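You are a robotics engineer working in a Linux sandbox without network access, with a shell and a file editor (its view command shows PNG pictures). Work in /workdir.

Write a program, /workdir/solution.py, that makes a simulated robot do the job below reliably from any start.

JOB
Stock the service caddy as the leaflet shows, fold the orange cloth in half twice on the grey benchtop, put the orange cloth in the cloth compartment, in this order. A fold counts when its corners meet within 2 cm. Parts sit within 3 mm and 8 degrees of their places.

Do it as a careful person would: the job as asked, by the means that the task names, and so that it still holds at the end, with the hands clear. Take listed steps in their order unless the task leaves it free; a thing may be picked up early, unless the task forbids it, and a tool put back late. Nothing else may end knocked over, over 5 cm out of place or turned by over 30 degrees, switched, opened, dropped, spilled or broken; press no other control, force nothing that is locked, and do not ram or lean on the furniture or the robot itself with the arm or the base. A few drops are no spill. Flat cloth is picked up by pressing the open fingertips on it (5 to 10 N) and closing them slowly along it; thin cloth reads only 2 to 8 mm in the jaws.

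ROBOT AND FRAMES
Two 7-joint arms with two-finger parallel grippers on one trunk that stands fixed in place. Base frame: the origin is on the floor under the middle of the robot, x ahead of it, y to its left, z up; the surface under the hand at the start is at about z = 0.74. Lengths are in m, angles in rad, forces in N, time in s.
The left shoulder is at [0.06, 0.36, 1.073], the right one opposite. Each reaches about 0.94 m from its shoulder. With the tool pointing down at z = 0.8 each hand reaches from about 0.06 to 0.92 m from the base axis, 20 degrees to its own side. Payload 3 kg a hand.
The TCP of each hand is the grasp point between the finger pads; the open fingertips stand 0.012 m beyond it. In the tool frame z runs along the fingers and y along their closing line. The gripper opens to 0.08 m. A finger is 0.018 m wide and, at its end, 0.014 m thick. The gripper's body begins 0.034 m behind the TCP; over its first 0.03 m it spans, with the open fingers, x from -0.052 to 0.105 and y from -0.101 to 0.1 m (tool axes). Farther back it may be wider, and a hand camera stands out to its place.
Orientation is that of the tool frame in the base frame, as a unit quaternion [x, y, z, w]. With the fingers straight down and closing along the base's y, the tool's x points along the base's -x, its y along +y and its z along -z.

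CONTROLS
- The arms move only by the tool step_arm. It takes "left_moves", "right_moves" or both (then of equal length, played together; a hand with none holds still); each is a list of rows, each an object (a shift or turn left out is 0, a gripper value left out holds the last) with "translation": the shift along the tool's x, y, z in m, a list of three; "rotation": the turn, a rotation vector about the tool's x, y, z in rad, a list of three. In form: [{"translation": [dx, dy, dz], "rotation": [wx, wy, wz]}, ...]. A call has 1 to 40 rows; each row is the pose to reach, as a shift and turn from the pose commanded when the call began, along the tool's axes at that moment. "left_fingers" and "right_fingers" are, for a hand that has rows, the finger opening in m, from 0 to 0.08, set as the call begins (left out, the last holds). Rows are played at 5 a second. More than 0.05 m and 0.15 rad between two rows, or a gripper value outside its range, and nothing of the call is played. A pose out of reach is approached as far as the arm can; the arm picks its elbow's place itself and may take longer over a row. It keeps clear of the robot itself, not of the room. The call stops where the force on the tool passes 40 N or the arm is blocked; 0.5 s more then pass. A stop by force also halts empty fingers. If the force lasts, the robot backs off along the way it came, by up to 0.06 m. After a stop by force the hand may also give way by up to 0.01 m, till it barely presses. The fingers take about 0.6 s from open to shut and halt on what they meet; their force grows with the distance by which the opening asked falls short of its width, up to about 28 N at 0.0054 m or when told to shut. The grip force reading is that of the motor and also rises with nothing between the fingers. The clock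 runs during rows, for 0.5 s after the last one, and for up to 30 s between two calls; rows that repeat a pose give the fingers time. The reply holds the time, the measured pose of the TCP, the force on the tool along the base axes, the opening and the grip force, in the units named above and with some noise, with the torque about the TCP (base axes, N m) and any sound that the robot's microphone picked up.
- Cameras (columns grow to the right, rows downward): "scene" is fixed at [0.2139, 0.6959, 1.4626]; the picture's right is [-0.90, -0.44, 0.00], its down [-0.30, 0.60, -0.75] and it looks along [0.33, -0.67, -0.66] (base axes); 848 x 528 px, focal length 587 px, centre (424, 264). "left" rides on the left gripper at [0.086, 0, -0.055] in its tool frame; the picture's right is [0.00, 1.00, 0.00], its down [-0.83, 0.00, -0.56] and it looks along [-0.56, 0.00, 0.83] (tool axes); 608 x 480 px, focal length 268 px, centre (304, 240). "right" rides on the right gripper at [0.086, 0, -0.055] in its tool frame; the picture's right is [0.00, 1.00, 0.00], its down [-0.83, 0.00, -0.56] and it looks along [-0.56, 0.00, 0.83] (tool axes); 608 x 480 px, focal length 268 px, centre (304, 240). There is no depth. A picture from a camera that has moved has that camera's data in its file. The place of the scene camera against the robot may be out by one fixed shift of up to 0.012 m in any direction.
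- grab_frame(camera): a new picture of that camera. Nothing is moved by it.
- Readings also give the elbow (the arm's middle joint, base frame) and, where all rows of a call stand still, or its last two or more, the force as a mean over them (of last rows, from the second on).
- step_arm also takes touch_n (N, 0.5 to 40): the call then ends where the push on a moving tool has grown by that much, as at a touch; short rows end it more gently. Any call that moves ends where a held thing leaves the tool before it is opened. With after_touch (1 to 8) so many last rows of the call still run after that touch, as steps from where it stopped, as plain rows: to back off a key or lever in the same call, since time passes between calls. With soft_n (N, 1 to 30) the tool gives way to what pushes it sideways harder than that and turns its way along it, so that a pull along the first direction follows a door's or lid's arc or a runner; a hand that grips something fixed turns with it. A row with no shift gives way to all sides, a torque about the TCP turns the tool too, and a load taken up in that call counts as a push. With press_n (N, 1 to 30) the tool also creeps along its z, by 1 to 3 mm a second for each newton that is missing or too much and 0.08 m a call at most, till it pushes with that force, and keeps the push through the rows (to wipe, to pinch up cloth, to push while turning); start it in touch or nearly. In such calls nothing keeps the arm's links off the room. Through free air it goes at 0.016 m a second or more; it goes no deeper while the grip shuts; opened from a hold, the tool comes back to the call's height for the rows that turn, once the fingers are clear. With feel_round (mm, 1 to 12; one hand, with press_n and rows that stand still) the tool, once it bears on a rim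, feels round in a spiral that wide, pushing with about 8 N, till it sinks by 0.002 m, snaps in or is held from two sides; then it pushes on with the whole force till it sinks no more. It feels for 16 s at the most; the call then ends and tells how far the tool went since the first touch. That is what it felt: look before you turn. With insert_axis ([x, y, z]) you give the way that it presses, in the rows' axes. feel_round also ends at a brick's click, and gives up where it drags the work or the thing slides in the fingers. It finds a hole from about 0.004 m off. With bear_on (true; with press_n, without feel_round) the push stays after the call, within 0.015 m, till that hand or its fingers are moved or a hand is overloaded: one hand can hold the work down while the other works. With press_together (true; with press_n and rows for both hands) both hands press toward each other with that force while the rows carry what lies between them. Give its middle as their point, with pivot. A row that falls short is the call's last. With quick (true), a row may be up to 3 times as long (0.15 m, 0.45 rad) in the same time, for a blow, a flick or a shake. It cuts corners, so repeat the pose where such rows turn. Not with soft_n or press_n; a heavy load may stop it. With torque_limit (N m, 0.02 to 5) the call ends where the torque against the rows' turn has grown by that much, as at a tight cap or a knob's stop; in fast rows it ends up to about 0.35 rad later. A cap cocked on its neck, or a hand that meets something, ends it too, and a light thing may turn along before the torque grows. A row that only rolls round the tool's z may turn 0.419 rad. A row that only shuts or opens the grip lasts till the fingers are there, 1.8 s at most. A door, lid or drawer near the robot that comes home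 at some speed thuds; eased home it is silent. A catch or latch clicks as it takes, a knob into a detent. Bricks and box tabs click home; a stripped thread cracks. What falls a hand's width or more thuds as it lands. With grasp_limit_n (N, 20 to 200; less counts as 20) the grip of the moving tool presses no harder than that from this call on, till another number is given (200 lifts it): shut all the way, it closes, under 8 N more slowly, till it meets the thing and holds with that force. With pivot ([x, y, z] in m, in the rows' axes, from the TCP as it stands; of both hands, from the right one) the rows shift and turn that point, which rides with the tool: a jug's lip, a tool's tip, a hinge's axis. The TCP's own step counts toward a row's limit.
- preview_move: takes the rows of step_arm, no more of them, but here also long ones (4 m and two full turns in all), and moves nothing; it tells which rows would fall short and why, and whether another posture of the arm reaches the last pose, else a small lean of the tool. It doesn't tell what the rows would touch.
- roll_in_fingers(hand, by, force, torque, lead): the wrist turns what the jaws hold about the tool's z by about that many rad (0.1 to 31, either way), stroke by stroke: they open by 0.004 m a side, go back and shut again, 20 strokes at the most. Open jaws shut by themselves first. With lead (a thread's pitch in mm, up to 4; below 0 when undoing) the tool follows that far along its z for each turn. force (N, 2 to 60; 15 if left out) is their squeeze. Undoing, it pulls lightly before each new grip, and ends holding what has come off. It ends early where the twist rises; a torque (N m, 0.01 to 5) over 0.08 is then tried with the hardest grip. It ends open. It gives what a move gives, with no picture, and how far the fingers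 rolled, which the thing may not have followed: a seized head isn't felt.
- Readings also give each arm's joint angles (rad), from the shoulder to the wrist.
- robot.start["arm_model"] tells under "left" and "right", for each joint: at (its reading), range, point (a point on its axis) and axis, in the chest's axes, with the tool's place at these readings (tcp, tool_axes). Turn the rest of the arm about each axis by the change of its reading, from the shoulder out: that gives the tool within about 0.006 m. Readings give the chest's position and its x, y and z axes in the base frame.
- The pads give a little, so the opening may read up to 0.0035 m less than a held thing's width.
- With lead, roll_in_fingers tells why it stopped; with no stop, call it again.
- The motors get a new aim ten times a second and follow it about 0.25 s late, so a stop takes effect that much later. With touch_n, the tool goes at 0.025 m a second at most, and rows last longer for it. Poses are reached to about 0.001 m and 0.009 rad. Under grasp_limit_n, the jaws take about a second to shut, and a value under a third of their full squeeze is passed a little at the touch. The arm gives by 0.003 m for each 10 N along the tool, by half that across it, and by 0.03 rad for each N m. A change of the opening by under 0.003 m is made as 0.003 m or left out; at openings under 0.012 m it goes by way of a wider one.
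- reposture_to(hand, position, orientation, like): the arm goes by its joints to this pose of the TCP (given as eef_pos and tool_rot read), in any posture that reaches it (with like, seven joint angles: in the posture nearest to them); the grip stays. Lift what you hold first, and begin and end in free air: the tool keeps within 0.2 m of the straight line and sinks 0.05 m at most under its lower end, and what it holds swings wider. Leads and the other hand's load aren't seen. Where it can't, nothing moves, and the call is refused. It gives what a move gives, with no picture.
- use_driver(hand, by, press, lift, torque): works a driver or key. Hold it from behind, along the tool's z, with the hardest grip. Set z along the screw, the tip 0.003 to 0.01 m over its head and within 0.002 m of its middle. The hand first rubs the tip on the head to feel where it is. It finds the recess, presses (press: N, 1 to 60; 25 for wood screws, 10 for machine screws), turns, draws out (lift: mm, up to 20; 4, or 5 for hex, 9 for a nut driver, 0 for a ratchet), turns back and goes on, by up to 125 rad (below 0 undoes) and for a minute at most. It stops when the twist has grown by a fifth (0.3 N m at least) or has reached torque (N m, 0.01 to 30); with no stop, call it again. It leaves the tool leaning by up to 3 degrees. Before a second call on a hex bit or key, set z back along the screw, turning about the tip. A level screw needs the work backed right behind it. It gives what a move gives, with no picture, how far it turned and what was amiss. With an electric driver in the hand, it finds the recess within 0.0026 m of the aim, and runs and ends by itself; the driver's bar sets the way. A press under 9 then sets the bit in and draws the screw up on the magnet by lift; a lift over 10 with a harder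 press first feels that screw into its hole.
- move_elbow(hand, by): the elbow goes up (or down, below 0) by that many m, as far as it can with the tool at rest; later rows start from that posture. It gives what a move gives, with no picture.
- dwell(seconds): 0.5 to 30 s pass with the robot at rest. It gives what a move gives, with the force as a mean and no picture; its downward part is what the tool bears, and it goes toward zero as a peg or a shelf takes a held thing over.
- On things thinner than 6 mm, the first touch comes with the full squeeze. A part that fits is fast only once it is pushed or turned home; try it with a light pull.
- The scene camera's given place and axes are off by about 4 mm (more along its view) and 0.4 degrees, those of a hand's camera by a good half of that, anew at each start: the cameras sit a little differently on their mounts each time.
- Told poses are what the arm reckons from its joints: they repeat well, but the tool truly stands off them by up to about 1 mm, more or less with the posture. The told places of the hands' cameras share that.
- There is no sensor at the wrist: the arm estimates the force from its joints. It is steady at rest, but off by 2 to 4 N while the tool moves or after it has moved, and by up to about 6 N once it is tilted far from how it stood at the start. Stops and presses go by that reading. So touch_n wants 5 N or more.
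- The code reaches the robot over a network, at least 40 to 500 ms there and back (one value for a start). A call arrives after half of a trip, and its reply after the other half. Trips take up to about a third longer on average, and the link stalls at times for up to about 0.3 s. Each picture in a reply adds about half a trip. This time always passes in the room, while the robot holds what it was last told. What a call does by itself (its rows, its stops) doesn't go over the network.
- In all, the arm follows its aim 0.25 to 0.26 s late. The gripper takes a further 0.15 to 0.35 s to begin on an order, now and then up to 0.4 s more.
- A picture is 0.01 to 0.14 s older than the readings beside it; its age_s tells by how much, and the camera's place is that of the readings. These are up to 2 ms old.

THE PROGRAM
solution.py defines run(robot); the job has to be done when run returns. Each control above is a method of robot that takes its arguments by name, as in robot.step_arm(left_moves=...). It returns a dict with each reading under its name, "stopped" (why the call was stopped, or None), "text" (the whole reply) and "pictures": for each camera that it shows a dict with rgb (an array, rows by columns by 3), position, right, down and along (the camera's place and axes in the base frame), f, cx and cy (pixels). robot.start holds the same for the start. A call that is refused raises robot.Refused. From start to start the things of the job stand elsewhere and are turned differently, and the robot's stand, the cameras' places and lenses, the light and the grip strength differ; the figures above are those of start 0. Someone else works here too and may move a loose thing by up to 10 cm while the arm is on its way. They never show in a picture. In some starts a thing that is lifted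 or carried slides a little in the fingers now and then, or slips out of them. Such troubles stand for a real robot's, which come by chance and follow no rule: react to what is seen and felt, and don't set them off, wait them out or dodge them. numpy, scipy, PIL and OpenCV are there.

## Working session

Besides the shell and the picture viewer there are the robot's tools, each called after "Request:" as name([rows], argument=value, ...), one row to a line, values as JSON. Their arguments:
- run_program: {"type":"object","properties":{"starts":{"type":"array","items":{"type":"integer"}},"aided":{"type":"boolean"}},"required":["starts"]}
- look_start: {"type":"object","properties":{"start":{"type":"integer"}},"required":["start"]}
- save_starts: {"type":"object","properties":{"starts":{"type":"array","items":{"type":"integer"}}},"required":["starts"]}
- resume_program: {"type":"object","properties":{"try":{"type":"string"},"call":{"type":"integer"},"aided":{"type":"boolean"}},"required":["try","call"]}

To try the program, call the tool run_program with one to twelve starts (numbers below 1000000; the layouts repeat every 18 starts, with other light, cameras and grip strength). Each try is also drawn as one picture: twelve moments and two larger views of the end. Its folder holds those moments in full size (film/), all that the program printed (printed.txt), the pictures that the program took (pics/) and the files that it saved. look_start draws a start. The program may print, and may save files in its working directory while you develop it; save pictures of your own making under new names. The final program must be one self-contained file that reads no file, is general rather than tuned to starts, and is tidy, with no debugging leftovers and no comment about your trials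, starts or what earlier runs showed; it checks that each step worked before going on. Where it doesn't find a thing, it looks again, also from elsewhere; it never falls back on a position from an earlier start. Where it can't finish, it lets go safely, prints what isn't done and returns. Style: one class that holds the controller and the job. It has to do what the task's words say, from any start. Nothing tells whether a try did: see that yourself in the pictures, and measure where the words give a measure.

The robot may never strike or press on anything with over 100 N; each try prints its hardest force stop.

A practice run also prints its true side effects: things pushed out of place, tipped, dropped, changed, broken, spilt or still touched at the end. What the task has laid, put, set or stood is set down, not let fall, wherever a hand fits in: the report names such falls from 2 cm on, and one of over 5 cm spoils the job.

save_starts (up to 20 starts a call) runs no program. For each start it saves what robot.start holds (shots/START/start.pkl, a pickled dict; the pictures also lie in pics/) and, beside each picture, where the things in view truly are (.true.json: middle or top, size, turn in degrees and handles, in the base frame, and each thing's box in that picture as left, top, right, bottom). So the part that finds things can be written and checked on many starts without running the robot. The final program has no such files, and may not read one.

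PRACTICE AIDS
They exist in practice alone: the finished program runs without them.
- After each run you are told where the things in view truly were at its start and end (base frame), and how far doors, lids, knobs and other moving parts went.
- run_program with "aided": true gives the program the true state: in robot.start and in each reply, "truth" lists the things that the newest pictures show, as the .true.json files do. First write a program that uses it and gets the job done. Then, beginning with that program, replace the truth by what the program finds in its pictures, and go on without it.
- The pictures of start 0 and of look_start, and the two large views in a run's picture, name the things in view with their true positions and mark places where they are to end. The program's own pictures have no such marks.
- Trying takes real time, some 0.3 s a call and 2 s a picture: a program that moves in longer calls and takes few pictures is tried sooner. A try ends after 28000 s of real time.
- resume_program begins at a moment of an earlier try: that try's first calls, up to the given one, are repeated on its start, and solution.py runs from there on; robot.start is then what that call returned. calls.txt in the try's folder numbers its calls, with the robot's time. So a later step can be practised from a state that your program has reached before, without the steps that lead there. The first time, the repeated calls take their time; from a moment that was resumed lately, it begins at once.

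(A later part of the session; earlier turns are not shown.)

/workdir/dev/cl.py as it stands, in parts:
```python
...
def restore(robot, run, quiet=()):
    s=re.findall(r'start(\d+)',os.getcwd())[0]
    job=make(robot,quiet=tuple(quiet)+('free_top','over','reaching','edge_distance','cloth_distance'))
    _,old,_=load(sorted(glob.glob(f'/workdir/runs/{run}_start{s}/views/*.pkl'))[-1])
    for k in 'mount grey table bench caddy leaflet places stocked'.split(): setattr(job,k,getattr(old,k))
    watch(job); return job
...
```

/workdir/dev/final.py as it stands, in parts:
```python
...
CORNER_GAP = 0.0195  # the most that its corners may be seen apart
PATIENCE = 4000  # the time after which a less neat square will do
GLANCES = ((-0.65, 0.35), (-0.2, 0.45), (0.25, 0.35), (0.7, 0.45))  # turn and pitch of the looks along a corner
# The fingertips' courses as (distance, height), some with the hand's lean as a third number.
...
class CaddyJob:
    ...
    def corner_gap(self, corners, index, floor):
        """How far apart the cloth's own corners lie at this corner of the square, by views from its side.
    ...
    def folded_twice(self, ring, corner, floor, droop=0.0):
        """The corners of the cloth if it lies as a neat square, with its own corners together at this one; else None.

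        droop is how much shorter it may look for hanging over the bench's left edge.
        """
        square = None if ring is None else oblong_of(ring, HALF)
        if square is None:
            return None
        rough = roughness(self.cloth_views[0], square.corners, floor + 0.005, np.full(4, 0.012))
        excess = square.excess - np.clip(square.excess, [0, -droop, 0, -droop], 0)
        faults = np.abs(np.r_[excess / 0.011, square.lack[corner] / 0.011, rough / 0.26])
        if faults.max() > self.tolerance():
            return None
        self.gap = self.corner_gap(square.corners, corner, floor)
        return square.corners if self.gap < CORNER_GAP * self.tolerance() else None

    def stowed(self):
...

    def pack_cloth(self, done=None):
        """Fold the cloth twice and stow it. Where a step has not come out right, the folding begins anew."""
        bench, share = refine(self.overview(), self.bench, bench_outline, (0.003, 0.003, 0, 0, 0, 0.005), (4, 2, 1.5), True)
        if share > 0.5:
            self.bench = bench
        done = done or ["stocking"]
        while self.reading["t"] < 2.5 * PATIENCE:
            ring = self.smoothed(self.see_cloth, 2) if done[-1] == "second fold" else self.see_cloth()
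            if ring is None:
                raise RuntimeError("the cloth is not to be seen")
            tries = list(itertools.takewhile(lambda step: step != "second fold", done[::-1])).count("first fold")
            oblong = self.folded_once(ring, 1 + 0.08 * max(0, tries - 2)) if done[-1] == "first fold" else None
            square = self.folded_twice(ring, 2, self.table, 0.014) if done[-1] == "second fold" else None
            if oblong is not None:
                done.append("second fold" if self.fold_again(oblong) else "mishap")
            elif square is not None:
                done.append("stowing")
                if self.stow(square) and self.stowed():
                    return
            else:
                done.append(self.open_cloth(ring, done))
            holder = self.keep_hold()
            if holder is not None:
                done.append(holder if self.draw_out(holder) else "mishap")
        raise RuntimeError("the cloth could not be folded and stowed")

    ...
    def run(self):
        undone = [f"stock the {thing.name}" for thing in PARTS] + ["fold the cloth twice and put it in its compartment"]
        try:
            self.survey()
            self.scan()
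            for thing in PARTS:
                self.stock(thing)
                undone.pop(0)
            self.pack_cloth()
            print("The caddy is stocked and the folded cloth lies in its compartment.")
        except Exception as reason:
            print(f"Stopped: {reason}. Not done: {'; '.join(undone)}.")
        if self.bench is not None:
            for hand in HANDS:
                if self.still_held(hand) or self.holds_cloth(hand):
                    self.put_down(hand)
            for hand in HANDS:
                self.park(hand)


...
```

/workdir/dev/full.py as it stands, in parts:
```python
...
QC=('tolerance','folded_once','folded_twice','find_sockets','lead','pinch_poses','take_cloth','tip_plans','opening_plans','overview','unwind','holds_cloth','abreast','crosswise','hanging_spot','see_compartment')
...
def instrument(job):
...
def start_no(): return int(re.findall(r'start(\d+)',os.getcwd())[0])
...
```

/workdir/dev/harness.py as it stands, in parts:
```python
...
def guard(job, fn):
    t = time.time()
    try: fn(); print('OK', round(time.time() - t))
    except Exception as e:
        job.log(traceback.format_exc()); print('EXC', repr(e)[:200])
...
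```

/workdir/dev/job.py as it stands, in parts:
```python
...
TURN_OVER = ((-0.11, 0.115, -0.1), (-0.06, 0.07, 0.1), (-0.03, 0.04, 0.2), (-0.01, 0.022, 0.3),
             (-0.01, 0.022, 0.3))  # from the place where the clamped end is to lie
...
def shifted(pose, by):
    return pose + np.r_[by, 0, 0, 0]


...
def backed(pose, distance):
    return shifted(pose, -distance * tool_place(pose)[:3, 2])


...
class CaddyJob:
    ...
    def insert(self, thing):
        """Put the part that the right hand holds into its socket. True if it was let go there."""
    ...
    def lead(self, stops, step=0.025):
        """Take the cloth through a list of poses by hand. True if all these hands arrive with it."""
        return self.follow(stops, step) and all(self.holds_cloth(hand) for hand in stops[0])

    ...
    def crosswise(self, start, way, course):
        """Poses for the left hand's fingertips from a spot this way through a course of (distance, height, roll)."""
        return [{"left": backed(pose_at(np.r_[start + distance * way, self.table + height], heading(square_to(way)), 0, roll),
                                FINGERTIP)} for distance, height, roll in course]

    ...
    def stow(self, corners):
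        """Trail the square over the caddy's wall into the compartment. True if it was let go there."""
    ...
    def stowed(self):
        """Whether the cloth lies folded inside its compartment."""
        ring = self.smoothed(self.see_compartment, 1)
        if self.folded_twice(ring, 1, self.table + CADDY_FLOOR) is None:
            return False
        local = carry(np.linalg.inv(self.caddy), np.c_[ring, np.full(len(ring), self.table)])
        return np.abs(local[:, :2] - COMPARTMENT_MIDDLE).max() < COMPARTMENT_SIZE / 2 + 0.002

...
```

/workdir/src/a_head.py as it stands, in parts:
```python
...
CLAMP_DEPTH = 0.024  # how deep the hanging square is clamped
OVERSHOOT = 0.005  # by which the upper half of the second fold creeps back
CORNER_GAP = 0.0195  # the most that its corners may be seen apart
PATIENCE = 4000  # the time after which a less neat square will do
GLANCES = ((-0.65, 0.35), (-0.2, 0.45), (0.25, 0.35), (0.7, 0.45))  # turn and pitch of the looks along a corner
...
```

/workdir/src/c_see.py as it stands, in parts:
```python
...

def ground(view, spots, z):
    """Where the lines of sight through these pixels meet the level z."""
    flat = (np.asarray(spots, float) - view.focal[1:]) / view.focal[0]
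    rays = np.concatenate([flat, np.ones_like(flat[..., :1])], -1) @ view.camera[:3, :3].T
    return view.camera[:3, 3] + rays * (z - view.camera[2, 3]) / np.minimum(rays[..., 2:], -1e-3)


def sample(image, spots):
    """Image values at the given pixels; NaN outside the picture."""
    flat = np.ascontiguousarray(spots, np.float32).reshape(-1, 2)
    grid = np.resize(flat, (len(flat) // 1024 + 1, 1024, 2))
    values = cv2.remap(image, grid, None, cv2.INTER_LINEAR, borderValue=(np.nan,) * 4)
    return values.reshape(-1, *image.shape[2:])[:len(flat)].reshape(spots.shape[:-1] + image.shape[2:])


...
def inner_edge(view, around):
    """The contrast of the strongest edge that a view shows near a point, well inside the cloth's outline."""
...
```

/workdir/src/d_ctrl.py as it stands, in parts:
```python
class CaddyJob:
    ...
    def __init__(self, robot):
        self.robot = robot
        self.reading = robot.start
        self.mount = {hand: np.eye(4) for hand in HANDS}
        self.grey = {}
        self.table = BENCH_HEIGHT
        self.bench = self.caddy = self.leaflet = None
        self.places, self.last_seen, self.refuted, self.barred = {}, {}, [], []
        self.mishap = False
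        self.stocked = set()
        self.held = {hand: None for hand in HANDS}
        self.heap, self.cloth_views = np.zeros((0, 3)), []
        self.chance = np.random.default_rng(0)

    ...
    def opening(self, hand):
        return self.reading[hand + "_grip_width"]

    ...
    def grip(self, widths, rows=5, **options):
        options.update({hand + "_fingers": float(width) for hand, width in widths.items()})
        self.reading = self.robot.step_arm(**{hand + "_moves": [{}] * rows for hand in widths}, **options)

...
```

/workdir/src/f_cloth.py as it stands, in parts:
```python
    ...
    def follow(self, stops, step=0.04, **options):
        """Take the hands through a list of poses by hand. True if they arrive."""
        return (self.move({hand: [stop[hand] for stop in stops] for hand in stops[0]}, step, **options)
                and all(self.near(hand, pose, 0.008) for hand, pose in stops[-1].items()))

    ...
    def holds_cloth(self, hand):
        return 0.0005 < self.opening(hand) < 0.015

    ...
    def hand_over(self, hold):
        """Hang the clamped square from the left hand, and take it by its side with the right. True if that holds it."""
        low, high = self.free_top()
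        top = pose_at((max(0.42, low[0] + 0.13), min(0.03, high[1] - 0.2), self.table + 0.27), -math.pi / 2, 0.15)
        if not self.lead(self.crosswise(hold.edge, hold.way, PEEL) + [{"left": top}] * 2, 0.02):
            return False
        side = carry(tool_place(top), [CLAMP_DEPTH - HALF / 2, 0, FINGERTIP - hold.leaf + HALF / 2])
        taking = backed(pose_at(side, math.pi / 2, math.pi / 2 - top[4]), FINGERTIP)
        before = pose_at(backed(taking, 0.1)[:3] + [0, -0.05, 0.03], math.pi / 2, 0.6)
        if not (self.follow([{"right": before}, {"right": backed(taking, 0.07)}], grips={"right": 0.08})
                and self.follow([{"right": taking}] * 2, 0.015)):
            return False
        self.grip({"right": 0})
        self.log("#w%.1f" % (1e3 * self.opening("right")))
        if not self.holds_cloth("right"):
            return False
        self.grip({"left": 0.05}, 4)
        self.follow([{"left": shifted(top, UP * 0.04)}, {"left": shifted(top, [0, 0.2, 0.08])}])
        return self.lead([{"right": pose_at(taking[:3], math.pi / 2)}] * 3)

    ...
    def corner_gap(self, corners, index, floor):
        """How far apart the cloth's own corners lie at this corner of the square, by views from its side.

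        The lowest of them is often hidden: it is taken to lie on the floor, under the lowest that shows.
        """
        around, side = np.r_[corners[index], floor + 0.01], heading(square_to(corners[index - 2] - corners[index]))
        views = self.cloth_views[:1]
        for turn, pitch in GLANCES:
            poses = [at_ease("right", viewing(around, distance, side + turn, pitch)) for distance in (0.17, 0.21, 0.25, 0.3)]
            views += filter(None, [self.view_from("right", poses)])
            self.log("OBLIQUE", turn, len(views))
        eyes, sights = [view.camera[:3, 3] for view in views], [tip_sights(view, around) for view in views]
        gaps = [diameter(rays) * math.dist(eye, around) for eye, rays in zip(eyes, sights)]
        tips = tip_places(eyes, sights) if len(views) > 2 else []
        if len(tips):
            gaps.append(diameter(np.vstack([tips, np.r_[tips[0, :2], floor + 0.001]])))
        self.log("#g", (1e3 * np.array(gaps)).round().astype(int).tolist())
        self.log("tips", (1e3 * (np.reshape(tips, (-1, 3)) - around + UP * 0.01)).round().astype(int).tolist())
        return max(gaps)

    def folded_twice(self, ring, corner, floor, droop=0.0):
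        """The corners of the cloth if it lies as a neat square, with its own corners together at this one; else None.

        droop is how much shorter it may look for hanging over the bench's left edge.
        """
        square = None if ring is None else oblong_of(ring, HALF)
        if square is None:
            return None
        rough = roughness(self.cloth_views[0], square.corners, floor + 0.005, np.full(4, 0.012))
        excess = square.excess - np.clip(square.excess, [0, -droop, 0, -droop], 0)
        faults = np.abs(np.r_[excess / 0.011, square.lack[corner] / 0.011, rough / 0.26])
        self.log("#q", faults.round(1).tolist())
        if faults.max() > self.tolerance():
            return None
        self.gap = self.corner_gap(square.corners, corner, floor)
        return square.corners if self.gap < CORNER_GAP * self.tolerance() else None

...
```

```bash
cd /workdir; python3 - <<'E'
def sub(p,a,b):
    s=open(p).read(); assert s.count(a)==1,(p,a,s.count(a)); open(p,'w').write(s.replace(a,b))
f='src/f_cloth.py'
sub('src/a_head.py','OVERSHOOT = 0.005','OVERSHOOT = 0.004')
sub('src/a_head.py','''CORNER_GAP = 0.0195  # the most that its corners may be seen apart
''','''FOUR_LAYERS = 0.00225  # the least opening of the fingers that clamp the whole square
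CORNER_GAP = 0.0195  # the most that its corners may be seen apart
INNER_EDGE = 0.023  # the contrast at which an edge on the square is taken for a corner that lies back
''')
sub(f,'''        if not (self.follow([{"right": before}, {"right": backed(taking, 0.07)}], grips={"right": 0.08})
                and self.follow([{"right": taking}] * 2, 0.015)):
            return False
        self.grip({"right": 0})
        self.log("#w%.1f" % (1e3 * self.opening("right")))
        if not self.holds_cloth("right"):
''','''        if not self.follow([{"right": before}], grips={"right": 0.08}):
            return False
        for flare in (0.012, 0.024, -0.005):
            beside = shifted(taking, [-flare, 0, 0])
            if self.opening("right") < 0.07:
                self.grip({"right": 0.08})
            if not (self.follow([{"right": backed(beside, 0.08)}] * 2)
                    and self.follow([{"right": pose} for pose in (beside, taking, taking)], 0.015)):
                return False
            self.grip({"right": 0})
            self.log("#w%.1f" % (1e3 * self.opening("right")))
            if self.opening("right") > FOUR_LAYERS:
                break
        if not self.holds_cloth("right"):
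''')
sub(f,'''        """Hang the clamped square from the left hand, and take it by its side with the right. True if that holds it."""
''','''        """Hang the clamped square from the left hand, and take it by its side with the right. True if that holds it.

        The hanging layers flare, so the right hand tries again where it has missed one.
        """
''')
sub(f,'''        The lowest of them is often hidden: it is taken to lie on the floor, under the lowest that shows.
''','''        The lowest of them is often hidden: it is taken to lie on the floor, under the lowest that shows.
        One that lies far back on the square does not stand out against the room, but shows as an edge.
''')
sub(f,'''        self.log("#g", (1e3''','''        edge = max((inner_edge(view, around) for view in views[1:]), default=0)
        gaps.append(CORNER_GAP * edge / INNER_EDGE * (edge > INNER_EDGE))
        self.log("#e%.0f" % (1e3 * edge))
        self.log("#g", (1e3''')
sub(f,'square.lack[corner] / 0.011','square.lack[corner] / 0.01')
sub('src/d_ctrl.py','''        self.heap, self.cloth_views = np.zeros((0, 3)), []
''','''        self.heap, self.cloth_views, self.gap = np.zeros((0, 3)), [], None
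''')
E
sh dev/build.sh; cat dev/cl.py | head -80; ls runs | tail -15; grep -n "hand_over\|#w\|stow " runs/080_start83/log.txt runs/080_start76/log.txt runs/080_start80/log.txt | cut -c1-160
```

```text
"""cloth dev helpers"""
import sys,glob,os,re; sys.path.insert(0,'/workdir/dev')
from draw import *
def restore(robot, run, quiet=()):
    s=re.findall(r'start(\d+)',os.getcwd())[0]
    job=make(robot,quiet=tuple(quiet)+('free_top','over','reaching','edge_distance','cloth_distance'))
    _,old,_=load(sorted(glob.glob(f'/workdir/runs/{run}_start{s}/views/*.pkl'))[-1])
    for k in 'mount grey table bench caddy leaflet places stocked'.split(): setattr(job,k,getattr(old,k))
    watch(job); return job
def ortho(job,views,T=None,ring=None,label=''):
    low,high=job.free_top(); pit=.0016
    xs=np.arange(low[0]+.44,low[0]-.06,-pit); ys=np.arange(high[1]+.05,low[1]-.05,-pit)[:420]
    sp=lattice(xs,ys,[job.table+.002]).reshape(len(xs),len(ys),3)
    a=np.array([sample(v.rgb,pixels(v,sp)) for v in views])
    k=0 if T is None or T['centre'][1]>(low[1]+high[1])/2 or len(a)==1 else 1
    im=np.where(np.isnan(a[k]),a[(k+1)%len(a)],a[k]); im=np.clip(np.nan_to_num(im)*150,0,255).astype(np.uint8)[:,:,::-1].copy()
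    px=lambda p:(int(round((ys[0]-p[1])/pit)),int(round((xs[0]-p[0])/pit)))
    if ring is not None:
        for p in ring[::3]: cv2.circle(im,px(p),0,(255,0,0),-1)
    if T:
        for i,p in enumerate(T['own_corners']): cv2.circle(im,px(p),3,[(0,255,0),(255,255,0),(255,0,255),(255,255,255)][i],-1 if p[2]<.7425 else 1)
        label+=' open %.2f'%T['lies_open']
    cv2.putText(im,label,(3,12),0,.4,(0,255,255),1)
    return cv2.resize(im,(400,300),interpolation=cv2.INTER_AREA)
def watch(job):
    see=job.see_cloth; os.makedirs('cloth',exist_ok=True)
    def g(*a,**k):
        ring=see(*a,**k); T=job.spy.truth.get('orange cloth'); job.T=T
        cv2.imwrite(f'cloth/{job.spy.n:04d}.png',ortho(job,job.cloth_views,T,ring,os.path.basename(os.getcwd())+f' {job.spy.n}'))
        pickle.dump((ring,T),open(f'cloth/{job.spy.n:04d}.pkl','wb'))
        if T: job.log('TRUE',T['own_corners'],T['lies_open'],T['top_z'])
        return ring
    job.see_cloth=g
if __name__=='__main__':
    rows=[[cv2.imread(p) for p in sorted(glob.glob(r+'/cloth/*.png'))] for g in sys.argv[3:] for r in sorted(glob.glob('/workdir/runs/'+g))]
    n=int(sys.argv[1]); sc=float(sys.argv[2]); out=[]
    for r in rows:
        out+=r+[np.zeros((300,400,3),np.uint8)]*(-len(r)%n)
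    grid([cv2.resize(i,None,fx=sc,fy=sc,interpolation=cv2.INTER_AREA) for i in out],n,'/tmp/a.png')
078_start74
079_start74
080_start75
080_start76
080_start77
080_start78
080_start79
080_start80
080_start81
080_start83
080_start85
080_start86
080_start88
080_start89
081_start83
runs/080_start83/log.txt:344: 220  471.7 #w2.2
runs/080_start83/log.txt:399: 259  555.9 #w2.9
runs/080_start83/log.txt:405: 263  571.4 #w1.8
runs/080_start83/log.txt:409: 266  579.1 hand_over {end=[0.389, 0.2634] edge=[0.3895, 0.2429] way=[0.0276, -0.9996] leaf=0.0140} -> True  
runs/080_start83/log.txt:414: 269  590.6 stow [[0.462, 0.2652], [0.3159, 0.2615], [0.3199, 0.1167], [0.4637, 0.1223]] -> True OC [[0.477, -0.33, 0.741], [0.479,
runs/080_start83/log.txt:815: 526 1327.0 #w2.2
runs/080_start83/log.txt:870: 565 1413.4 #w2.9
runs/080_start83/log.txt:876: 569 1428.9 #w2.5
runs/080_start83/log.txt:880: 572 1437.7 hand_over {end=[0.394, 0.267] edge=[0.394, 0.2429] way=[0.0016, -1.0] leaf=0.0176} -> True  
runs/080_start83/log.txt:885: 575 1449.2 stow [[0.4686, 0.266], [0.3194, 0.2679], [0.3196, 0.1208], [0.4612, 0.1166]] -> True OC [[0.328, -0.369, 0.761], [0.331
runs/080_start76/log.txt:362: 231  461.7 #w2.2
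runs/080_start76/log.txt:418: 271  540.9 #w2.6
runs/080_start76/log.txt:424: 275  555.5 #w2.4
runs/080_start76/log.txt:428: 278  563.0 hand_over {end=[0.3877, 0.3128] edge=[0.3881, 0.2925] way=[0.0171, -0.9999] leaf=0.0138} -> True  
runs/080_start76/log.txt:433: 281  574.2 stow [[0.4616, 0.3136], [0.3138, 0.312], [0.3163, 0.1655], [0.4571, 0.1653]] -> True OC [[0.322, -0.319, 0.745], [0.344
runs/080_start76/log.txt:626: 404  912.9 #w2.2
runs/080_start76/log.txt:681: 443  989.7 #w2.7
runs/080_start76/log.txt:687: 447 1004.7 #w1.9
runs/080_start76/log.txt:691: 450 1012.2 hand_over {end=[0.385, 0.314] edge=[0.3852, 0.2925] way=[0.0106, -0.9999] leaf=0.0150} -> True  
runs/080_start76/log.txt:696: 453 1023.5 stow [[0.4592, 0.3151], [0.3107, 0.3129], [0.3123, 0.1657], [0.4523, 0.1654]] -> True OC [[0.324, -0.322, 0.745], [0.33
runs/080_start80/log.txt:529: 342  909.6 #w2.1
runs/080_start80/log.txt:587: 383 1005.3 #w2.4
runs/080_start80/log.txt:593: 387 1021.1 #w0.0
runs/080_start80/log.txt:594: 387 1021.1 hand_over {end=[0.4343, 0.313] edge=[0.4338, 0.2946] way=[-0.0226, -0.9997] leaf=0.0119} -> False  
runs/080_start80/log.txt:595: 387 1021.1 stow [[0.5071, 0.3096], [0.3614, 0.3164], [0.3581, 0.1688], [0.5003, 0.1636]] -> False OC [[0.424, 0.068, 0.845], [0.44
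runs/080_start80/log.txt:752: 488 1336.4 #w2.1
runs/080_start80/log.txt:810: 529 1435.7 #w3.2
runs/080_start80/log.txt:816: 533 1452.4 #w2.4
runs/080_start80/log.txt:820: 536 1460.5 hand_over {end=[0.4373, 0.3159] edge=[0.4379, 0.2946] way=[0.0293, -0.9996] leaf=0.0148} -> True  
runs/080_start80/log.txt:825: 539 1472.7 stow [[0.5107, 0.3159], [0.3639, 0.3159], [0.3681, 0.172], [0.5073, 0.1742]] -> True OC [[0.372, -0.325, 0.745], [0.386
```

```bash
cd /workdir; sed -n 392,404p runs/080_start83/log.txt | cut -c1-150; sed -n 676,686p runs/080_start76/log.txt | cut -c1-150; sed -n 582,592p runs/080_start80/log.txt | cut -c1-150
cat > solution.py <<'E'
import sys; sys.path.insert(0,'/workdir/dev')
from full import *
def run(robot):
    job=restore(robot,'080',QC); instrument(job); os.makedirs('cloth',exist_ok=True)
    hold={83:Bag(edge=np.array([0.3895, 0.2429]),way=np.array([0.0276, -0.9996]),leaf=.014),76:Bag(edge=np.array([0.3852, 0.2925]),way=np.array([0.0106, -0.9999]),leaf=.015),80:Bag(edge=np.array([0.4338, 0.2946]),way=np.array([-0.0226, -0.9997]),leaf=.0119)}[start_no()]
    job.see_c=job.see_compartment
    def go():
        job.clamp=lambda c:hold; job.see_compartment=lambda:None
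        ok=job.stow(None); job.see_compartment=job.see_c
        job.log('#stow',ok); ok and job.stowed()
    guard(job,go)
E
```

```text
 254  544.2   . 7r r[0.4687, -0.4531, 0.9122] w0.0799 F[-2.7, 0.7, -1.1] {'right_fingers': 0.08}  
 255  544.2 find_caddy [[ 0.4553 -0.4531  0.7397] yaw 0.2 tilt 0.0] 0.1100 0.3000 -> ([[ 0.528  -0.5324  0.7393] yaw -16.3 tilt 0.0], 0.1207)  
 255  544.2 #jut 21
 256  547.3   . 7r r[0.3798, -0.5939, 1.0006] w0.0799 F[0.4, 0.6, -0.5]   
 257  551.0   . 14r l[0.3885, 0.2998, 0.7397] w0.0695 F[0.1, 0.3, 1.5] {'left_fingers': 0.07}  
 258  553.4   . 5r l[0.3885, 0.2622, 0.7395] w0.0695 F[-0.2, 0.3, 2.3] M[0.06, 0.05, -0.07] Z[   -0. -1000.] {'touch_n': 12}  
 259  555.9   . 5r l[0.3884, 0.2617, 0.7407] w0.0029 F[-0.7, 0.2, 6.5] {'left_fingers': 0.0}  
 259  555.9 #w2.9
 259  555.9 clamp [[0.462, 0.2652], [0.3159, 0.2615], [0.3199, 0.1167], [0.4637, 0.1223]] -> {end=[0.389, 0.2634] edge=[0.3895, 0.2429] way=[0.0276, -
 260  562.2   . 28r l[0.4207, 0.0294, 1.008] w0.0029 F[-1.8, -0.6, 0.1]   
 261  566.9   . 20r r[0.4223, -0.1083, 0.9614] w0.0799 F[1.2, 2.4, 1.8] {'right_fingers': 0.08}  
 262  568.8   . 6r r[0.4199, -0.04, 0.9496] w0.0799 F[0.3, 0.6, 2.8]   
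 263  571.4   . 5r r[0.4201, -0.0405, 0.9496] w0.0018 F[0.3, -0.5, 1.4] {'right_fingers': 0.0}  
 439  978.8 #jut 21
 440  981.5   . 7r r[0.3796, -0.5446, 1.0] w0.08 F[-0.1, 0.6, 0.2]   
 441  985.1   . 14r l[0.3848, 0.3493, 0.7399] w0.0696 F[0.0, -1.2, 3.6] {'left_fingers': 0.07}  
 442  987.4   . 5r l[0.3858, 0.3119, 0.7411] w0.0696 F[0.2, -1.0, 4.7] M[0.68, -0.13, 0.3] Z[    3. -1000.] {'touch_n': 12}  
 443  989.7   . 5r l[0.3855, 0.3117, 0.7412] w0.0027 F[0.4, -0.8, 6.0] {'left_fingers': 0.0}  
 443  989.7 #w2.7
 443  989.7 clamp [[0.4592, 0.3151], [0.3107, 0.3129], [0.3123, 0.1657], [0.4523, 0.1654]] -> {end=[0.385, 0.314] edge=[0.3852, 0.2925] way=[0.0106, -
 444  995.9   . 28r l[0.4205, 0.0289, 1.0089] w0.0026 F[0.8, -0.7, 2.0]   
 445 1000.4   . 20r r[0.4194, -0.1088, 0.9607] w0.08 F[1.3, -2.6, -1.5] {'right_fingers': 0.08}  
 446 1002.2   . 6r r[0.42, -0.0397, 0.9511] w0.08 F[0.0, -1.8, -1.0]   
 447 1004.7   . 5r r[0.4199, -0.0396, 0.9511] w0.0019 F[0.0, -1.7, -1.1] {'right_fingers': 0.0}  
 379  992.4 #jut 18
 380  996.1   . 8r r[0.381, -0.5435, 1.0002] w0.0801 F[-2.4, -0.4, -0.2]   
 381  999.9   . 14r l[0.4351, 0.3518, 0.7395] w0.0703 F[-2.5, 0.1, -0.8] {'left_fingers': 0.07}  
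 382 1002.6   . 5r l[0.4341, 0.3129, 0.7415] w0.0703 F[-2.8, -2.2, 0.0] M[0.38, 0.27, 0.14] Z[    3. -1000.] {'touch_n': 12}  
 383 1005.3   . 5r l[0.4341, 0.313, 0.7415] w0.0024 F[-2.8, -2.2, 0.2] {'left_fingers': 0.0}  
 383 1005.3 #w2.4
 383 1005.3 clamp [[0.5071, 0.3096], [0.3614, 0.3164], [0.3581, 0.1688], [0.5003, 0.1636]] -> {end=[0.4343, 0.313] edge=[0.4338, 0.2946] way=[-0.0226,
 384 1011.6   . 27r l[0.4312, 0.0293, 1.0099] w0.0024 F[-0.4, -1.1, 0.3]   
 385 1016.5   . 20r r[0.4323, -0.1089, 0.9587] w0.0801 F[-0.4, 0.2, -2.5] {'right_fingers': 0.08}  
 386 1018.6   . 6r r[0.4317, -0.0408, 0.947] w0.0801 F[-0.6, -1.2, -2.9]   
 387 1021.1   . 5r r[0.4317, -0.0409, 0.947] w0.0 F[-0.6, -1.2, -2.9] {'right_fingers': 0.0}  
```

Request:
resume_program(try="080_start83", call=259, aided=true)

```text
start 83: the program ran to its end; ended at 615 s after 22 calls; force stops 2, the hardest at 40 N; side effects: none; picture: runs/082_start83/film.png
truly, at the start (base frame, m): white cleaner bottle middle [0.336, 0.195, 0.776], turned -133.0 degrees; black battery pack middle [0.467, 0.154, 0.769], turned -7.0 degrees; green screw tube middle [0.438, 0.024, 0.769], turned 7.0 degrees; brown oil bottle middle [0.311, -0.088, 0.77], turned -82.0 degrees; yellow grease pot middle [0.307, 0.105, 0.76], turned 24.0 degrees; purple fuse box middle [0.32, 0.011, 0.76], turned 21.0 degrees; blue servo tester middle [0.574, 0.022, 0.767], turned -24.0 degrees; red horn box middle [0.484, -0.008, 0.761], turned -6.0 degrees; orange cloth middle [0.446, -0.164, 0.759], its own corners [[0.549, -0.145, 0.741], [0.473, -0.221, 0.741], [0.388, -0.185, 0.771], [0.467, -0.096, 0.759]], 23% lying open; grey benchtop top [0.543, -0.175, 0.74], turned -90.0 degrees; cloth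 compartment top [0.396, -0.453, 0.744], turned -90.0 degrees; service caddy middle [0.455, -0.453, 0.752], turned -90.0 degrees; service caddy leaflet middle [0.736, -0.067, 0.873], turned -90.0 degrees
truly, at the end (base frame, m): white cleaner bottle middle [0.583, -0.383, 0.78], turned -81.0 degrees; black battery pack middle [0.583, -0.43, 0.773], turned 90.0 degrees; green screw tube middle [0.583, -0.477, 0.773], turned 86.0 degrees; brown oil bottle middle [0.583, -0.524, 0.774], turned -20.0 degrees; yellow grease pot middle [0.52, -0.382, 0.764], turned 32.0 degrees; purple fuse box middle [0.521, -0.43, 0.764], turned 90.0 degrees; blue servo tester middle [0.521, -0.476, 0.771], turned 90.0 degrees; red horn box middle [0.52, -0.524, 0.765], turned 90.0 degrees; orange cloth middle [0.394, -0.449, 0.748], its own corners [[0.314, -0.389, 0.751], [0.36, -0.356, 0.758], [0.322, -0.381, 0.745], [0.323, -0.382, 0.746]], 29% lying open; grey benchtop top [0.543, -0.175, 0.74], turned -90.0 degrees; cloth compartment top [0.395, -0.453, 0.744], turned -90.0 degrees; service caddy middle [0.455, -0.453, 0.752], turned -90.0 degrees; white basket middle [0.465, -0.83, 0.78], turned 0.0 degrees
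OK 118
```

Request:
resume_program(try="080_start80", call=383, aided=true)

```text
start 80: the program ran to its end; ended at 1044 s after 13 calls; force stops 3, the hardest at 40 N; side effects: wiper is still touched; picture: runs/083_start80/film.png
truly, at the start (base frame, m): white cleaner bottle middle [0.349, 0.187, 0.776], turned -163.0 degrees; black battery pack middle [0.477, 0.224, 0.769], turned 84.0 degrees; green screw tube middle [0.716, 0.253, 0.769], turned -35.0 degrees; brown oil bottle middle [0.488, 0.121, 0.77], turned 13.0 degrees; yellow grease pot middle [0.616, 0.216, 0.76], turned 4.0 degrees; purple fuse box middle [0.385, -0.053, 0.76], turned 64.0 degrees; blue servo tester middle [0.406, 0.164, 0.767], turned 138.0 degrees; red horn box middle [0.404, 0.086, 0.761], turned 24.0 degrees; orange cloth middle [0.437, -0.129, 0.756], its own corners [[0.524, -0.053, 0.742], [0.505, -0.136, 0.741], [0.381, -0.175, 0.741], [0.327, -0.089, 0.741]], 29% lying open; grey benchtop top [0.593, -0.125, 0.74], turned -90.0 degrees; cloth compartment top [0.446, -0.403, 0.744], turned -90.0 degrees; service caddy leaflet middle [0.722, -0.073, 0.873], turned -91.0 degrees; service caddy middle [0.505, -0.403, 0.752], turned -90.0 degrees
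truly, at the end (base frame, m): black battery pack middle [0.633, -0.38, 0.773], turned 90.0 degrees; green screw tube middle [0.632, -0.426, 0.773], turned 44.0 degrees; brown oil bottle middle [0.633, -0.473, 0.774], turned 74.0 degrees; yellow grease pot middle [0.572, -0.332, 0.764], turned 4.0 degrees; purple fuse box middle [0.571, -0.379, 0.764], turned 90.0 degrees; blue servo tester middle [0.57, -0.426, 0.771], turned -90.0 degrees; red horn box middle [0.571, -0.473, 0.765], turned 91.0 degrees; orange cloth middle [0.425, 0.029, 0.928], its own corners [[0.425, 0.069, 0.846], [0.447, 0.069, 0.852], [0.445, 0.069, 0.855], [0.4, 0.046, 0.86]], 9% lying open; grey benchtop top [0.593, -0.125, 0.74], turned -90.0 degrees; cloth compartment top [0.446, -0.402, 0.744], turned -90.0 degrees; service caddy leaflet middle [0.722, -0.073, 0.873], turned -91.0 degrees; service caddy middle [0.505, -0.403, 0.752], turned -90.0 degrees
OK 124
```

```bash
cd /workdir; cut -c1-200 runs/082_start83/log.txt | head -40; cut -c1-200 runs/083_start80/log.txt
```

```text
   1  562.2   . 28r l[0.4205, 0.0288, 1.0082] w0.0029 F[-1.8, -0.9, 0.1]   
   2  565.5   . 13r r[0.4221, -0.1882, 0.9954] w0.0799 F[0.8, 0.5, 0.4] {'right_fingers': 0.08}  
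   3  567.7   . 8r r[0.4083, -0.1198, 0.9612] w0.0799 F[1.6, 1.1, 1.0]   
   4  570.0   . 8r r[0.4192, -0.0393, 0.9499] w0.0799 F[-0.2, 1.7, 0.2]   
   5  572.7   . 5r r[0.4192, -0.0395, 0.9499] w0.0025 F[2.4, 0.8, -1.3] {'right_fingers': 0.0}  
   5  572.7 #w2.5
   6  575.0   . 4r l[0.4211, 0.0296, 1.0081] w0.0497 F[-0.6, -0.6, 0.8] {'left_fingers': 0.05}  
   7  577.3   . 8r l[0.4213, 0.2298, 1.0909] w0.0497 F[-0.7, -0.2, 0.7]   
   8  580.6   . 13r r[0.4206, -0.0394, 0.9495] w0.0025 F[-0.5, -0.6, 0.5]   
   8  580.6 hand_over {edge=[0.3895, 0.2429] way=[0.0276, -0.9996] leaf=0.0140} -> True  
   9  588.3   . 35r r[0.3938, -0.5009, 0.7737] w0.0025 F[-2.8, 0.9, 1.1]   
  10  590.2   . 4r r[0.3937, -0.5007, 0.7736] w0.0306 F[-3.0, 1.0, 0.8] {'right_fingers': 0.03}  
  11  592.1   . 6r r[0.3939, -0.5013, 0.9115] w0.0306 F[-2.9, 0.5, -0.3]   
  11  592.1 release (right) 0.0300 -> None OC [[0.315, -0.389, 0.752], [0.36, -0.356, 0.758], [0.322, -0.382, 0.745], [0.324, -0.382, 0.746]] 
  11  592.1 stow None -> True OC [[0.315, -0.389, 0.752], [0.36, -0.356, 0.758], [0.322, -0.382, 0.745], [0.324, -0.382, 0.746]] 
  11  592.1 #stow True
  12  595.9   . 15r l[0.3793, 0.4699, 0.9993] w0.0497 F[-1.3, 0.4, 1.4]   
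  13  599.3   . 6r r[0.4683, -0.4539, 0.9118] w0.0799 F[-1.8, 1.6, 0.5] {'right_fingers': 0.08}  
  14  599.3 find_caddy [[ 0.4553 -0.4531  0.7397] yaw 0.2 tilt 0.0] 0.1100 0.3000 -> ([[ 0.5302 -0.5333  0.7408] yaw -16.9 tilt 0.0], 0.1321)  
  14  599.3 #pre d56/56
  15  603.4   . 8r r[0.3433, -0.4037, 0.8222] w0.0 F[-1.2, -1.0, -0.1] {'right_fingers': 0.0}  
  16  605.5   . 7r r[0.3336, -0.3897, 0.7676] w0.0 F[-0.7, 1.3, -0.5]   
  17  606.9   . 4r r[0.3337, -0.3897, 0.7623] w0.0 F[-0.9, -0.5, 2.5] M[0.19, -0.19, -0.05] Z[226. 193.] {'touch_n': 6} STOP changed by as much as was asked; the command 
  18  608.2   . 3r r[0.3328, -0.3895, 0.7618] w0.0 F[0.1, 0.8, 5.1] M[0.1, -0.14, -0.03] Z[224. 192.] oc [[0.314, -0.389, 0.752], [0.36, -0.356, 0.758], [0.322, -0.381, 0.745], [0.324, -0.381, 0.748]]
  19  610.1   . 6r r[0.3321, -0.3896, 0.8155] w0.0 F[-0.3, -0.2, 0.2]   
  20  612.6   . 3r r[0.3328, -0.3881, 0.8161] w0.04 F[-2.4, 0.5, -0.2] {'right_fingers': 0.04}  
  20  612.6 pat [0.315, -0.3694] [0.9843, -1.1263] -> None  
  21  614.9   . 8r r[0.4686, -0.4547, 0.912] w0.0799 F[-3.0, 0.3, -0.2] {'right_fingers': 0.08}  
  22  614.9 find_caddy [[ 0.4553 -0.4531  0.7397] yaw 0.2 tilt 0.0] 0.1100 0.3000 -> ([[ 0.53   -0.5331  0.739 ] yaw -17.9 tilt 0.0], 0.1708)  
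  22  614.9 smoothed fn 1 -> arr(310, 2)  cpu 1.4
  22  614.9 #q [2.6, 1.3, 0.9, 2.0, 1.9, 1.2]
  22  614.9 stowed -> False  cpu 1.4
  22  614.9 #STOWED False [[1,-1,1],[-8,-8,6],[38,25,13]] d57/57 e28,15,-10,22 l17,19,2,1 c16,2,1,3 out -8
  22  614.9 corners [[-0.079, -0.075], [0.061, -0.073], [0.087, 0.067], [-0.074, 0.073]]
   1 1011.6   . 27r l[0.4313, 0.0294, 1.0102] w0.0024 F[-0.6, -1.3, 0.2]   
   2 1015.9   . 13r r[0.4321, -0.1897, 0.993] w0.0801 F[0.0, -0.2, -2.4] {'right_fingers': 0.08}  
   3 1018.4   . 8r r[0.4188, -0.1193, 0.9598] w0.0801 F[-1.0, 0.0, -2.3]   
   4 1020.9   . 8r r[0.4303, -0.0406, 0.9488] w0.0801 F[-2.3, -3.5, -1.8]   
   5 1023.5   . 5r r[0.4302, -0.0406, 0.9488] w0.0 F[-2.2, -3.5, -2.0] {'right_fingers': 0.0}  
   5 1023.5 #w0.0
   6 1026.0   . 5r r[0.4302, -0.0406, 0.9488] w0.0801 F[-2.2, -3.5, -2.0] {'right_fingers': 0.08}  
   7 1027.7   . 4r r[0.4075, -0.1182, 0.96] w0.0801 F[-0.2, -0.4, -2.6]   
   8 1030.4   . 9r r[0.4302, -0.0405, 0.9475] w0.0801 F[-1.0, 0.2, -3.5]   
   9 1033.1   . 5r r[0.4304, -0.0405, 0.9475] w0.0 F[-1.0, 0.1, -3.4] {'right_fingers': 0.0}  
   9 1033.1 #w0.0
  10 1035.6   . 5r r[0.4304, -0.0405, 0.9475] w0.0801 F[-1.0, 0.1, -3.5] {'right_fingers': 0.08}  
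  11 1037.9   . 3r r[0.4359, -0.1181, 0.9603] w0.0801 F[-1.1, -0.3, -3.1]   
  12 1040.4   . 8r r[0.4312, -0.0399, 0.9482] w0.0801 F[0.5, -2.0, -3.5]   
  13 1043.3   . 5r r[0.4311, -0.0401, 0.948] w0.0 F[0.3, -1.9, -3.5] {'right_fingers': 0.0}  
  13 1043.3 #w0.0
  13 1043.3 hand_over {edge=[0.4338, 0.2946] way=[-0.0226, -0.9997] leaf=0.0119} -> False  
  13 1043.3 stow None -> False OC [[0.425, 0.069, 0.846], [0.447, 0.069, 0.852], [0.445, 0.069, 0.855], [0.4, 0.046, 0.86]] 
  13 1043.3 #stow False
```

View /workdir/runs/083_start80/film.png

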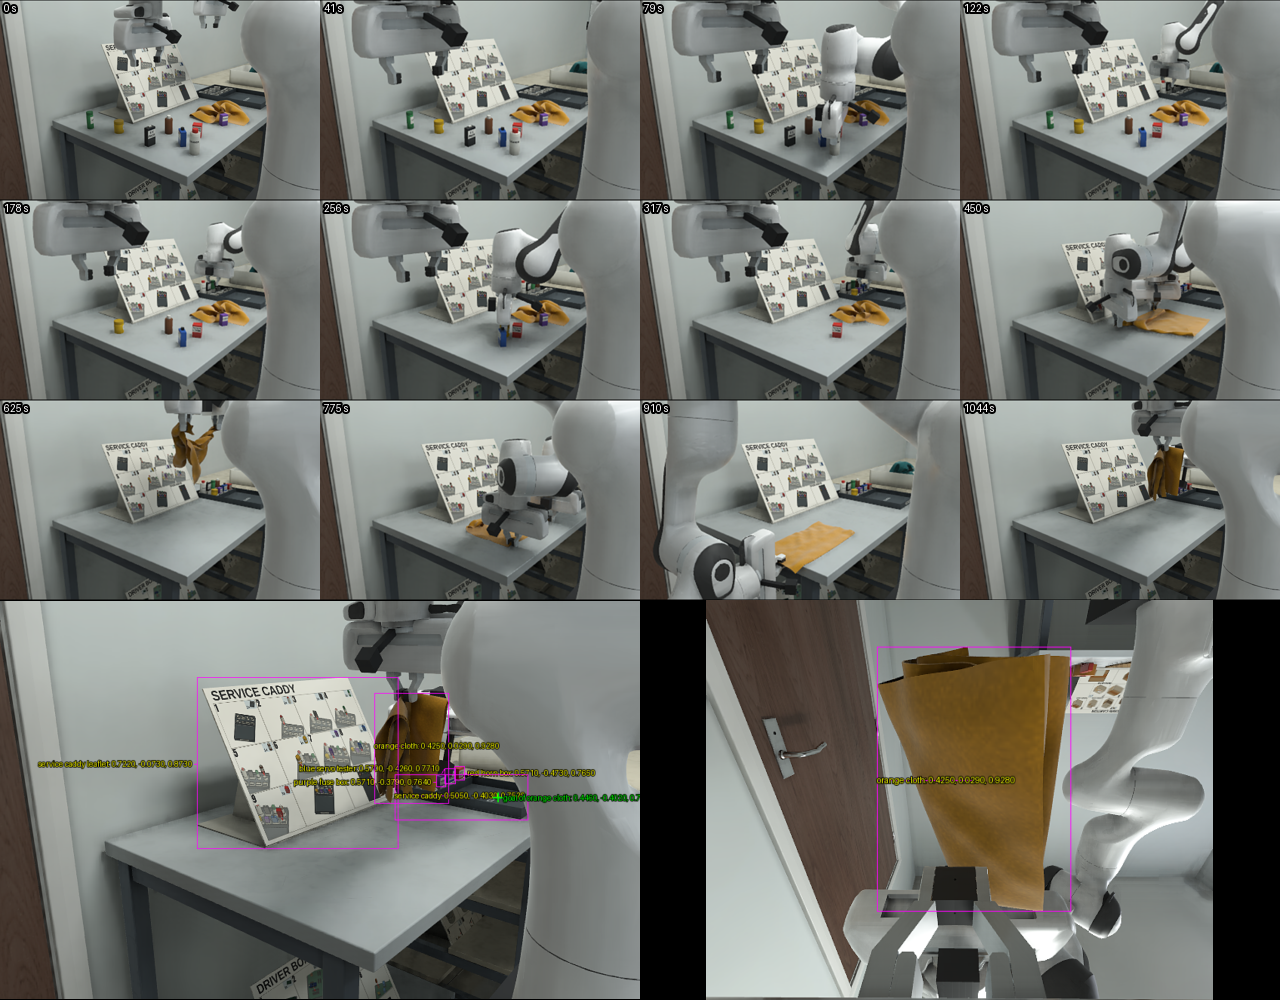

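```bash
cd /workdir; python3 - <<'E'
def sub(p,a,b):
    s=open(p).read(); assert s.count(a)==1,(p,a,s.count(a)); open(p,'w').write(s.replace(a,b))
f='src/f_cloth.py'
sub('src/a_head.py','''PATIENCE = 4000  # the time after which a less neat square will do
''','''PATIENCE = 4500  # the time after which a less neat square will do
LAST_CALL = 7200  # the time after which no further step is begun
''')
sub(f,'def pack_cloth(self, done=None):','def pack_cloth(self):')
sub(f,'done = done or ["stocking"]','done = ["stocking"]')
sub(f,'self.reading["t"] < 2.5 * PATIENCE','self.reading["t"] < LAST_CALL')
sub(f,'''        self.gap = self.corner_gap(square.corners, corner, floor)
''','''        self.gap = self.corner_gap(square.corners, corner, floor)
        print(f"At {self.reading['t']:.0f} s the cloth's corners are seen {1000 * self.gap:.0f} mm apart.")
''')
sub('src/z_run.py','''            self.pack_cloth()
''','''            self.pack_cloth()
            if self.gap > 0.02:
                raise RuntimeError("the cloth is in its compartment, but its corners do not meet")
''')
E
sh dev/build.sh; cp dev/final.py solution.py; python3 -c "import solution; print('ok')"; grep -n "log(\|truth\|open(\|import " solution.py; wc -l solution.py; awk 'length>130' solution.py; python3 - <<'E'
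import ast,builtins,re
src=open('/workdir/solution.py').read(); t=ast.parse(src)
import symtable
top=symtable.symtable(src,'s','exec'); G={s.get_name() for s in top.get_symbols() if s.is_assigned() or s.is_imported() or s.is_namespace()}
used=set()
def walk(tb):
    for s in tb.get_symbols():
        if s.is_referenced() and (s.is_global() or tb is top):
            used.add(s.get_name())
            if s.get_name() not in G and not hasattr(builtins,s.get_name()): print('undefined',s.get_name(),tb.get_name())
    for c in tb.get_children(): walk(c)
walk(top); print('unused globals',G-used)
cls=[n for n in t.body if isinstance(n,ast.ClassDef)][0]; M={f.name for f in cls.body if isinstance(f,ast.FunctionDef)}
A=set(re.findall(r'self\.(\w+)',src)); print('unused methods',M-A); init=ast.get_source_segment(src,cls.body[1]); print('attrs not init',A-M-set(re.findall(r'self\.(\w+)',init)))
for f in ast.walk(t):
    if isinstance(f,ast.FunctionDef):
        st={n.id for n in ast.walk(f) if isinstance(n,ast.Name) and isinstance(n.ctx,ast.Store)}|{a.arg for a in f.args.args}; ld={n.id for n in ast.walk(f) if isinstance(n,ast.Name) and isinstance(n.ctx,ast.Load)}
        if st-ld-{'_','self'}: print(f.name,st-ld-{'_','self'})
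E
cp -r src /tmp/src_bak_084; cp solution.py /tmp/solution_084.py
```

```text
ok
7:import contextlib
8:import itertools
9:import math
10:import re
11:from types import SimpleNamespace as Bag
13:import cv2
14:import numpy as np
15:from scipy.ndimage import gaussian_filter1d, minimum_filter1d
16:from scipy.optimize import least_squares
17:from scipy.spatial.distance import cdist
18:from scipy.spatial.transform import Rotation
503:        contrast = np.log(np.divide(*[sample(view.rgb, s[plain]).max(1) + 0.02 for s in spots])) / 0.2
505:        contrast = np.log(np.divide(*[sample(view.rgb, s).min(1) + 0.05 for s in spots]))
763:    light = np.log(sample(view.rgb, pixels(view, np.c_[spots, np.full(len(spots), z)]))[:, :2].sum(1) + 0.01)
781:    light = np.log(sample(view.rgb, spots)[..., :2].sum(2) + 0.01)
1015:            warmth = np.clip(6 * np.log((v.rgb[..., 0] + 0.1) / (v.rgb[..., 2] + 0.1)), -0.2, 0.4)
1031:            return 4 * np.log((v.rgb[..., 2] + 0.1) / (v.rgb[..., 0] + 0.1)) + v.rgb[..., 1]
2139 solution.py
        if not self.lead(self.crosswise(hold.edge, hold.way, [(-0.03, 0.125, -0.4)]) + self.crosswise(target, way, TURN_OVER), 0.02):
unused globals {'ground', 'run'}
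unused methods {'run', '__init__'}
attrs not init set()
```

```bash
cd /workdir; grep -n "ground(" dev/*.py | grep -v "job.py\|final.py" | head -3; python3 - <<'E'
def sub(p,a,b):
    s=open(p).read(); assert s.count(a)==1,(p,a,s.count(a)); open(p,'w').write(s.replace(a,b))
s=open('src/c_see.py').read(); old=s[s.index('def ground('):s.index('def sample(')]; sub('src/c_see.py',old,'')
sub('src/f_cloth.py','''        if not self.lead(self.crosswise(hold.edge, hold.way, [(-0.03, 0.125, -0.4)]) + self.crosswise(target, way, TURN_OVER), 0.02):
''','''        rising = self.crosswise(hold.edge, hold.way, [(-0.03, 0.125, -0.4)])
        if not self.lead(rising + self.crosswise(target, way, TURN_OVER), 0.02):
''')
E
sh dev/build.sh; cp dev/final.py solution.py; python3 -c "import solution; print('ok')"; grep -c "ground" solution.py; cp solution.py /tmp/solution_084.py; sed -n '/def hand_over/,/def stow(/p' solution.py
```

```text
ok
0
    def hand_over(self, hold):
        """Hang the clamped square from the left hand, and take it by its side with the right. True if that holds it.

        The hanging layers flare, so the right hand tries again where it has missed one.
        """
        low, high = self.free_top()
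        top = pose_at((max(0.42, low[0] + 0.13), min(0.03, high[1] - 0.2), self.table + 0.27), -math.pi / 2, 0.15)
        if not self.lead(self.crosswise(hold.edge, hold.way, PEEL) + [{"left": top}] * 2, 0.02):
            return False
        side = carry(tool_place(top), [CLAMP_DEPTH - HALF / 2, 0, FINGERTIP - hold.leaf + HALF / 2])
        taking = backed(pose_at(side, math.pi / 2, math.pi / 2 - top[4]), FINGERTIP)
        before = pose_at(backed(taking, 0.1)[:3] + [0, -0.05, 0.03], math.pi / 2, 0.6)
        if not self.follow([{"right": before}], grips={"right": 0.08}):
            return False
        for flare in (0.012, 0.024, -0.005):
            beside = shifted(taking, [-flare, 0, 0])
            if self.opening("right") < 0.07:
                self.grip({"right": 0.08})
            if not (self.follow([{"right": backed(beside, 0.08)}] * 2)
                    and self.follow([{"right": pose} for pose in (beside, taking, taking)], 0.015)):
                return False
            self.grip({"right": 0})
            if self.opening("right") > FOUR_LAYERS:
                break
        if not self.holds_cloth("right"):
            return False
        self.grip({"left": 0.05}, 4)
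        self.follow([{"left": shifted(top, UP * 0.04)}, {"left": shifted(top, [0, 0.2, 0.08])}])
        return self.lead([{"right": pose_at(taking[:3], math.pi / 2)}] * 3)

    def stow(self, corners):
```

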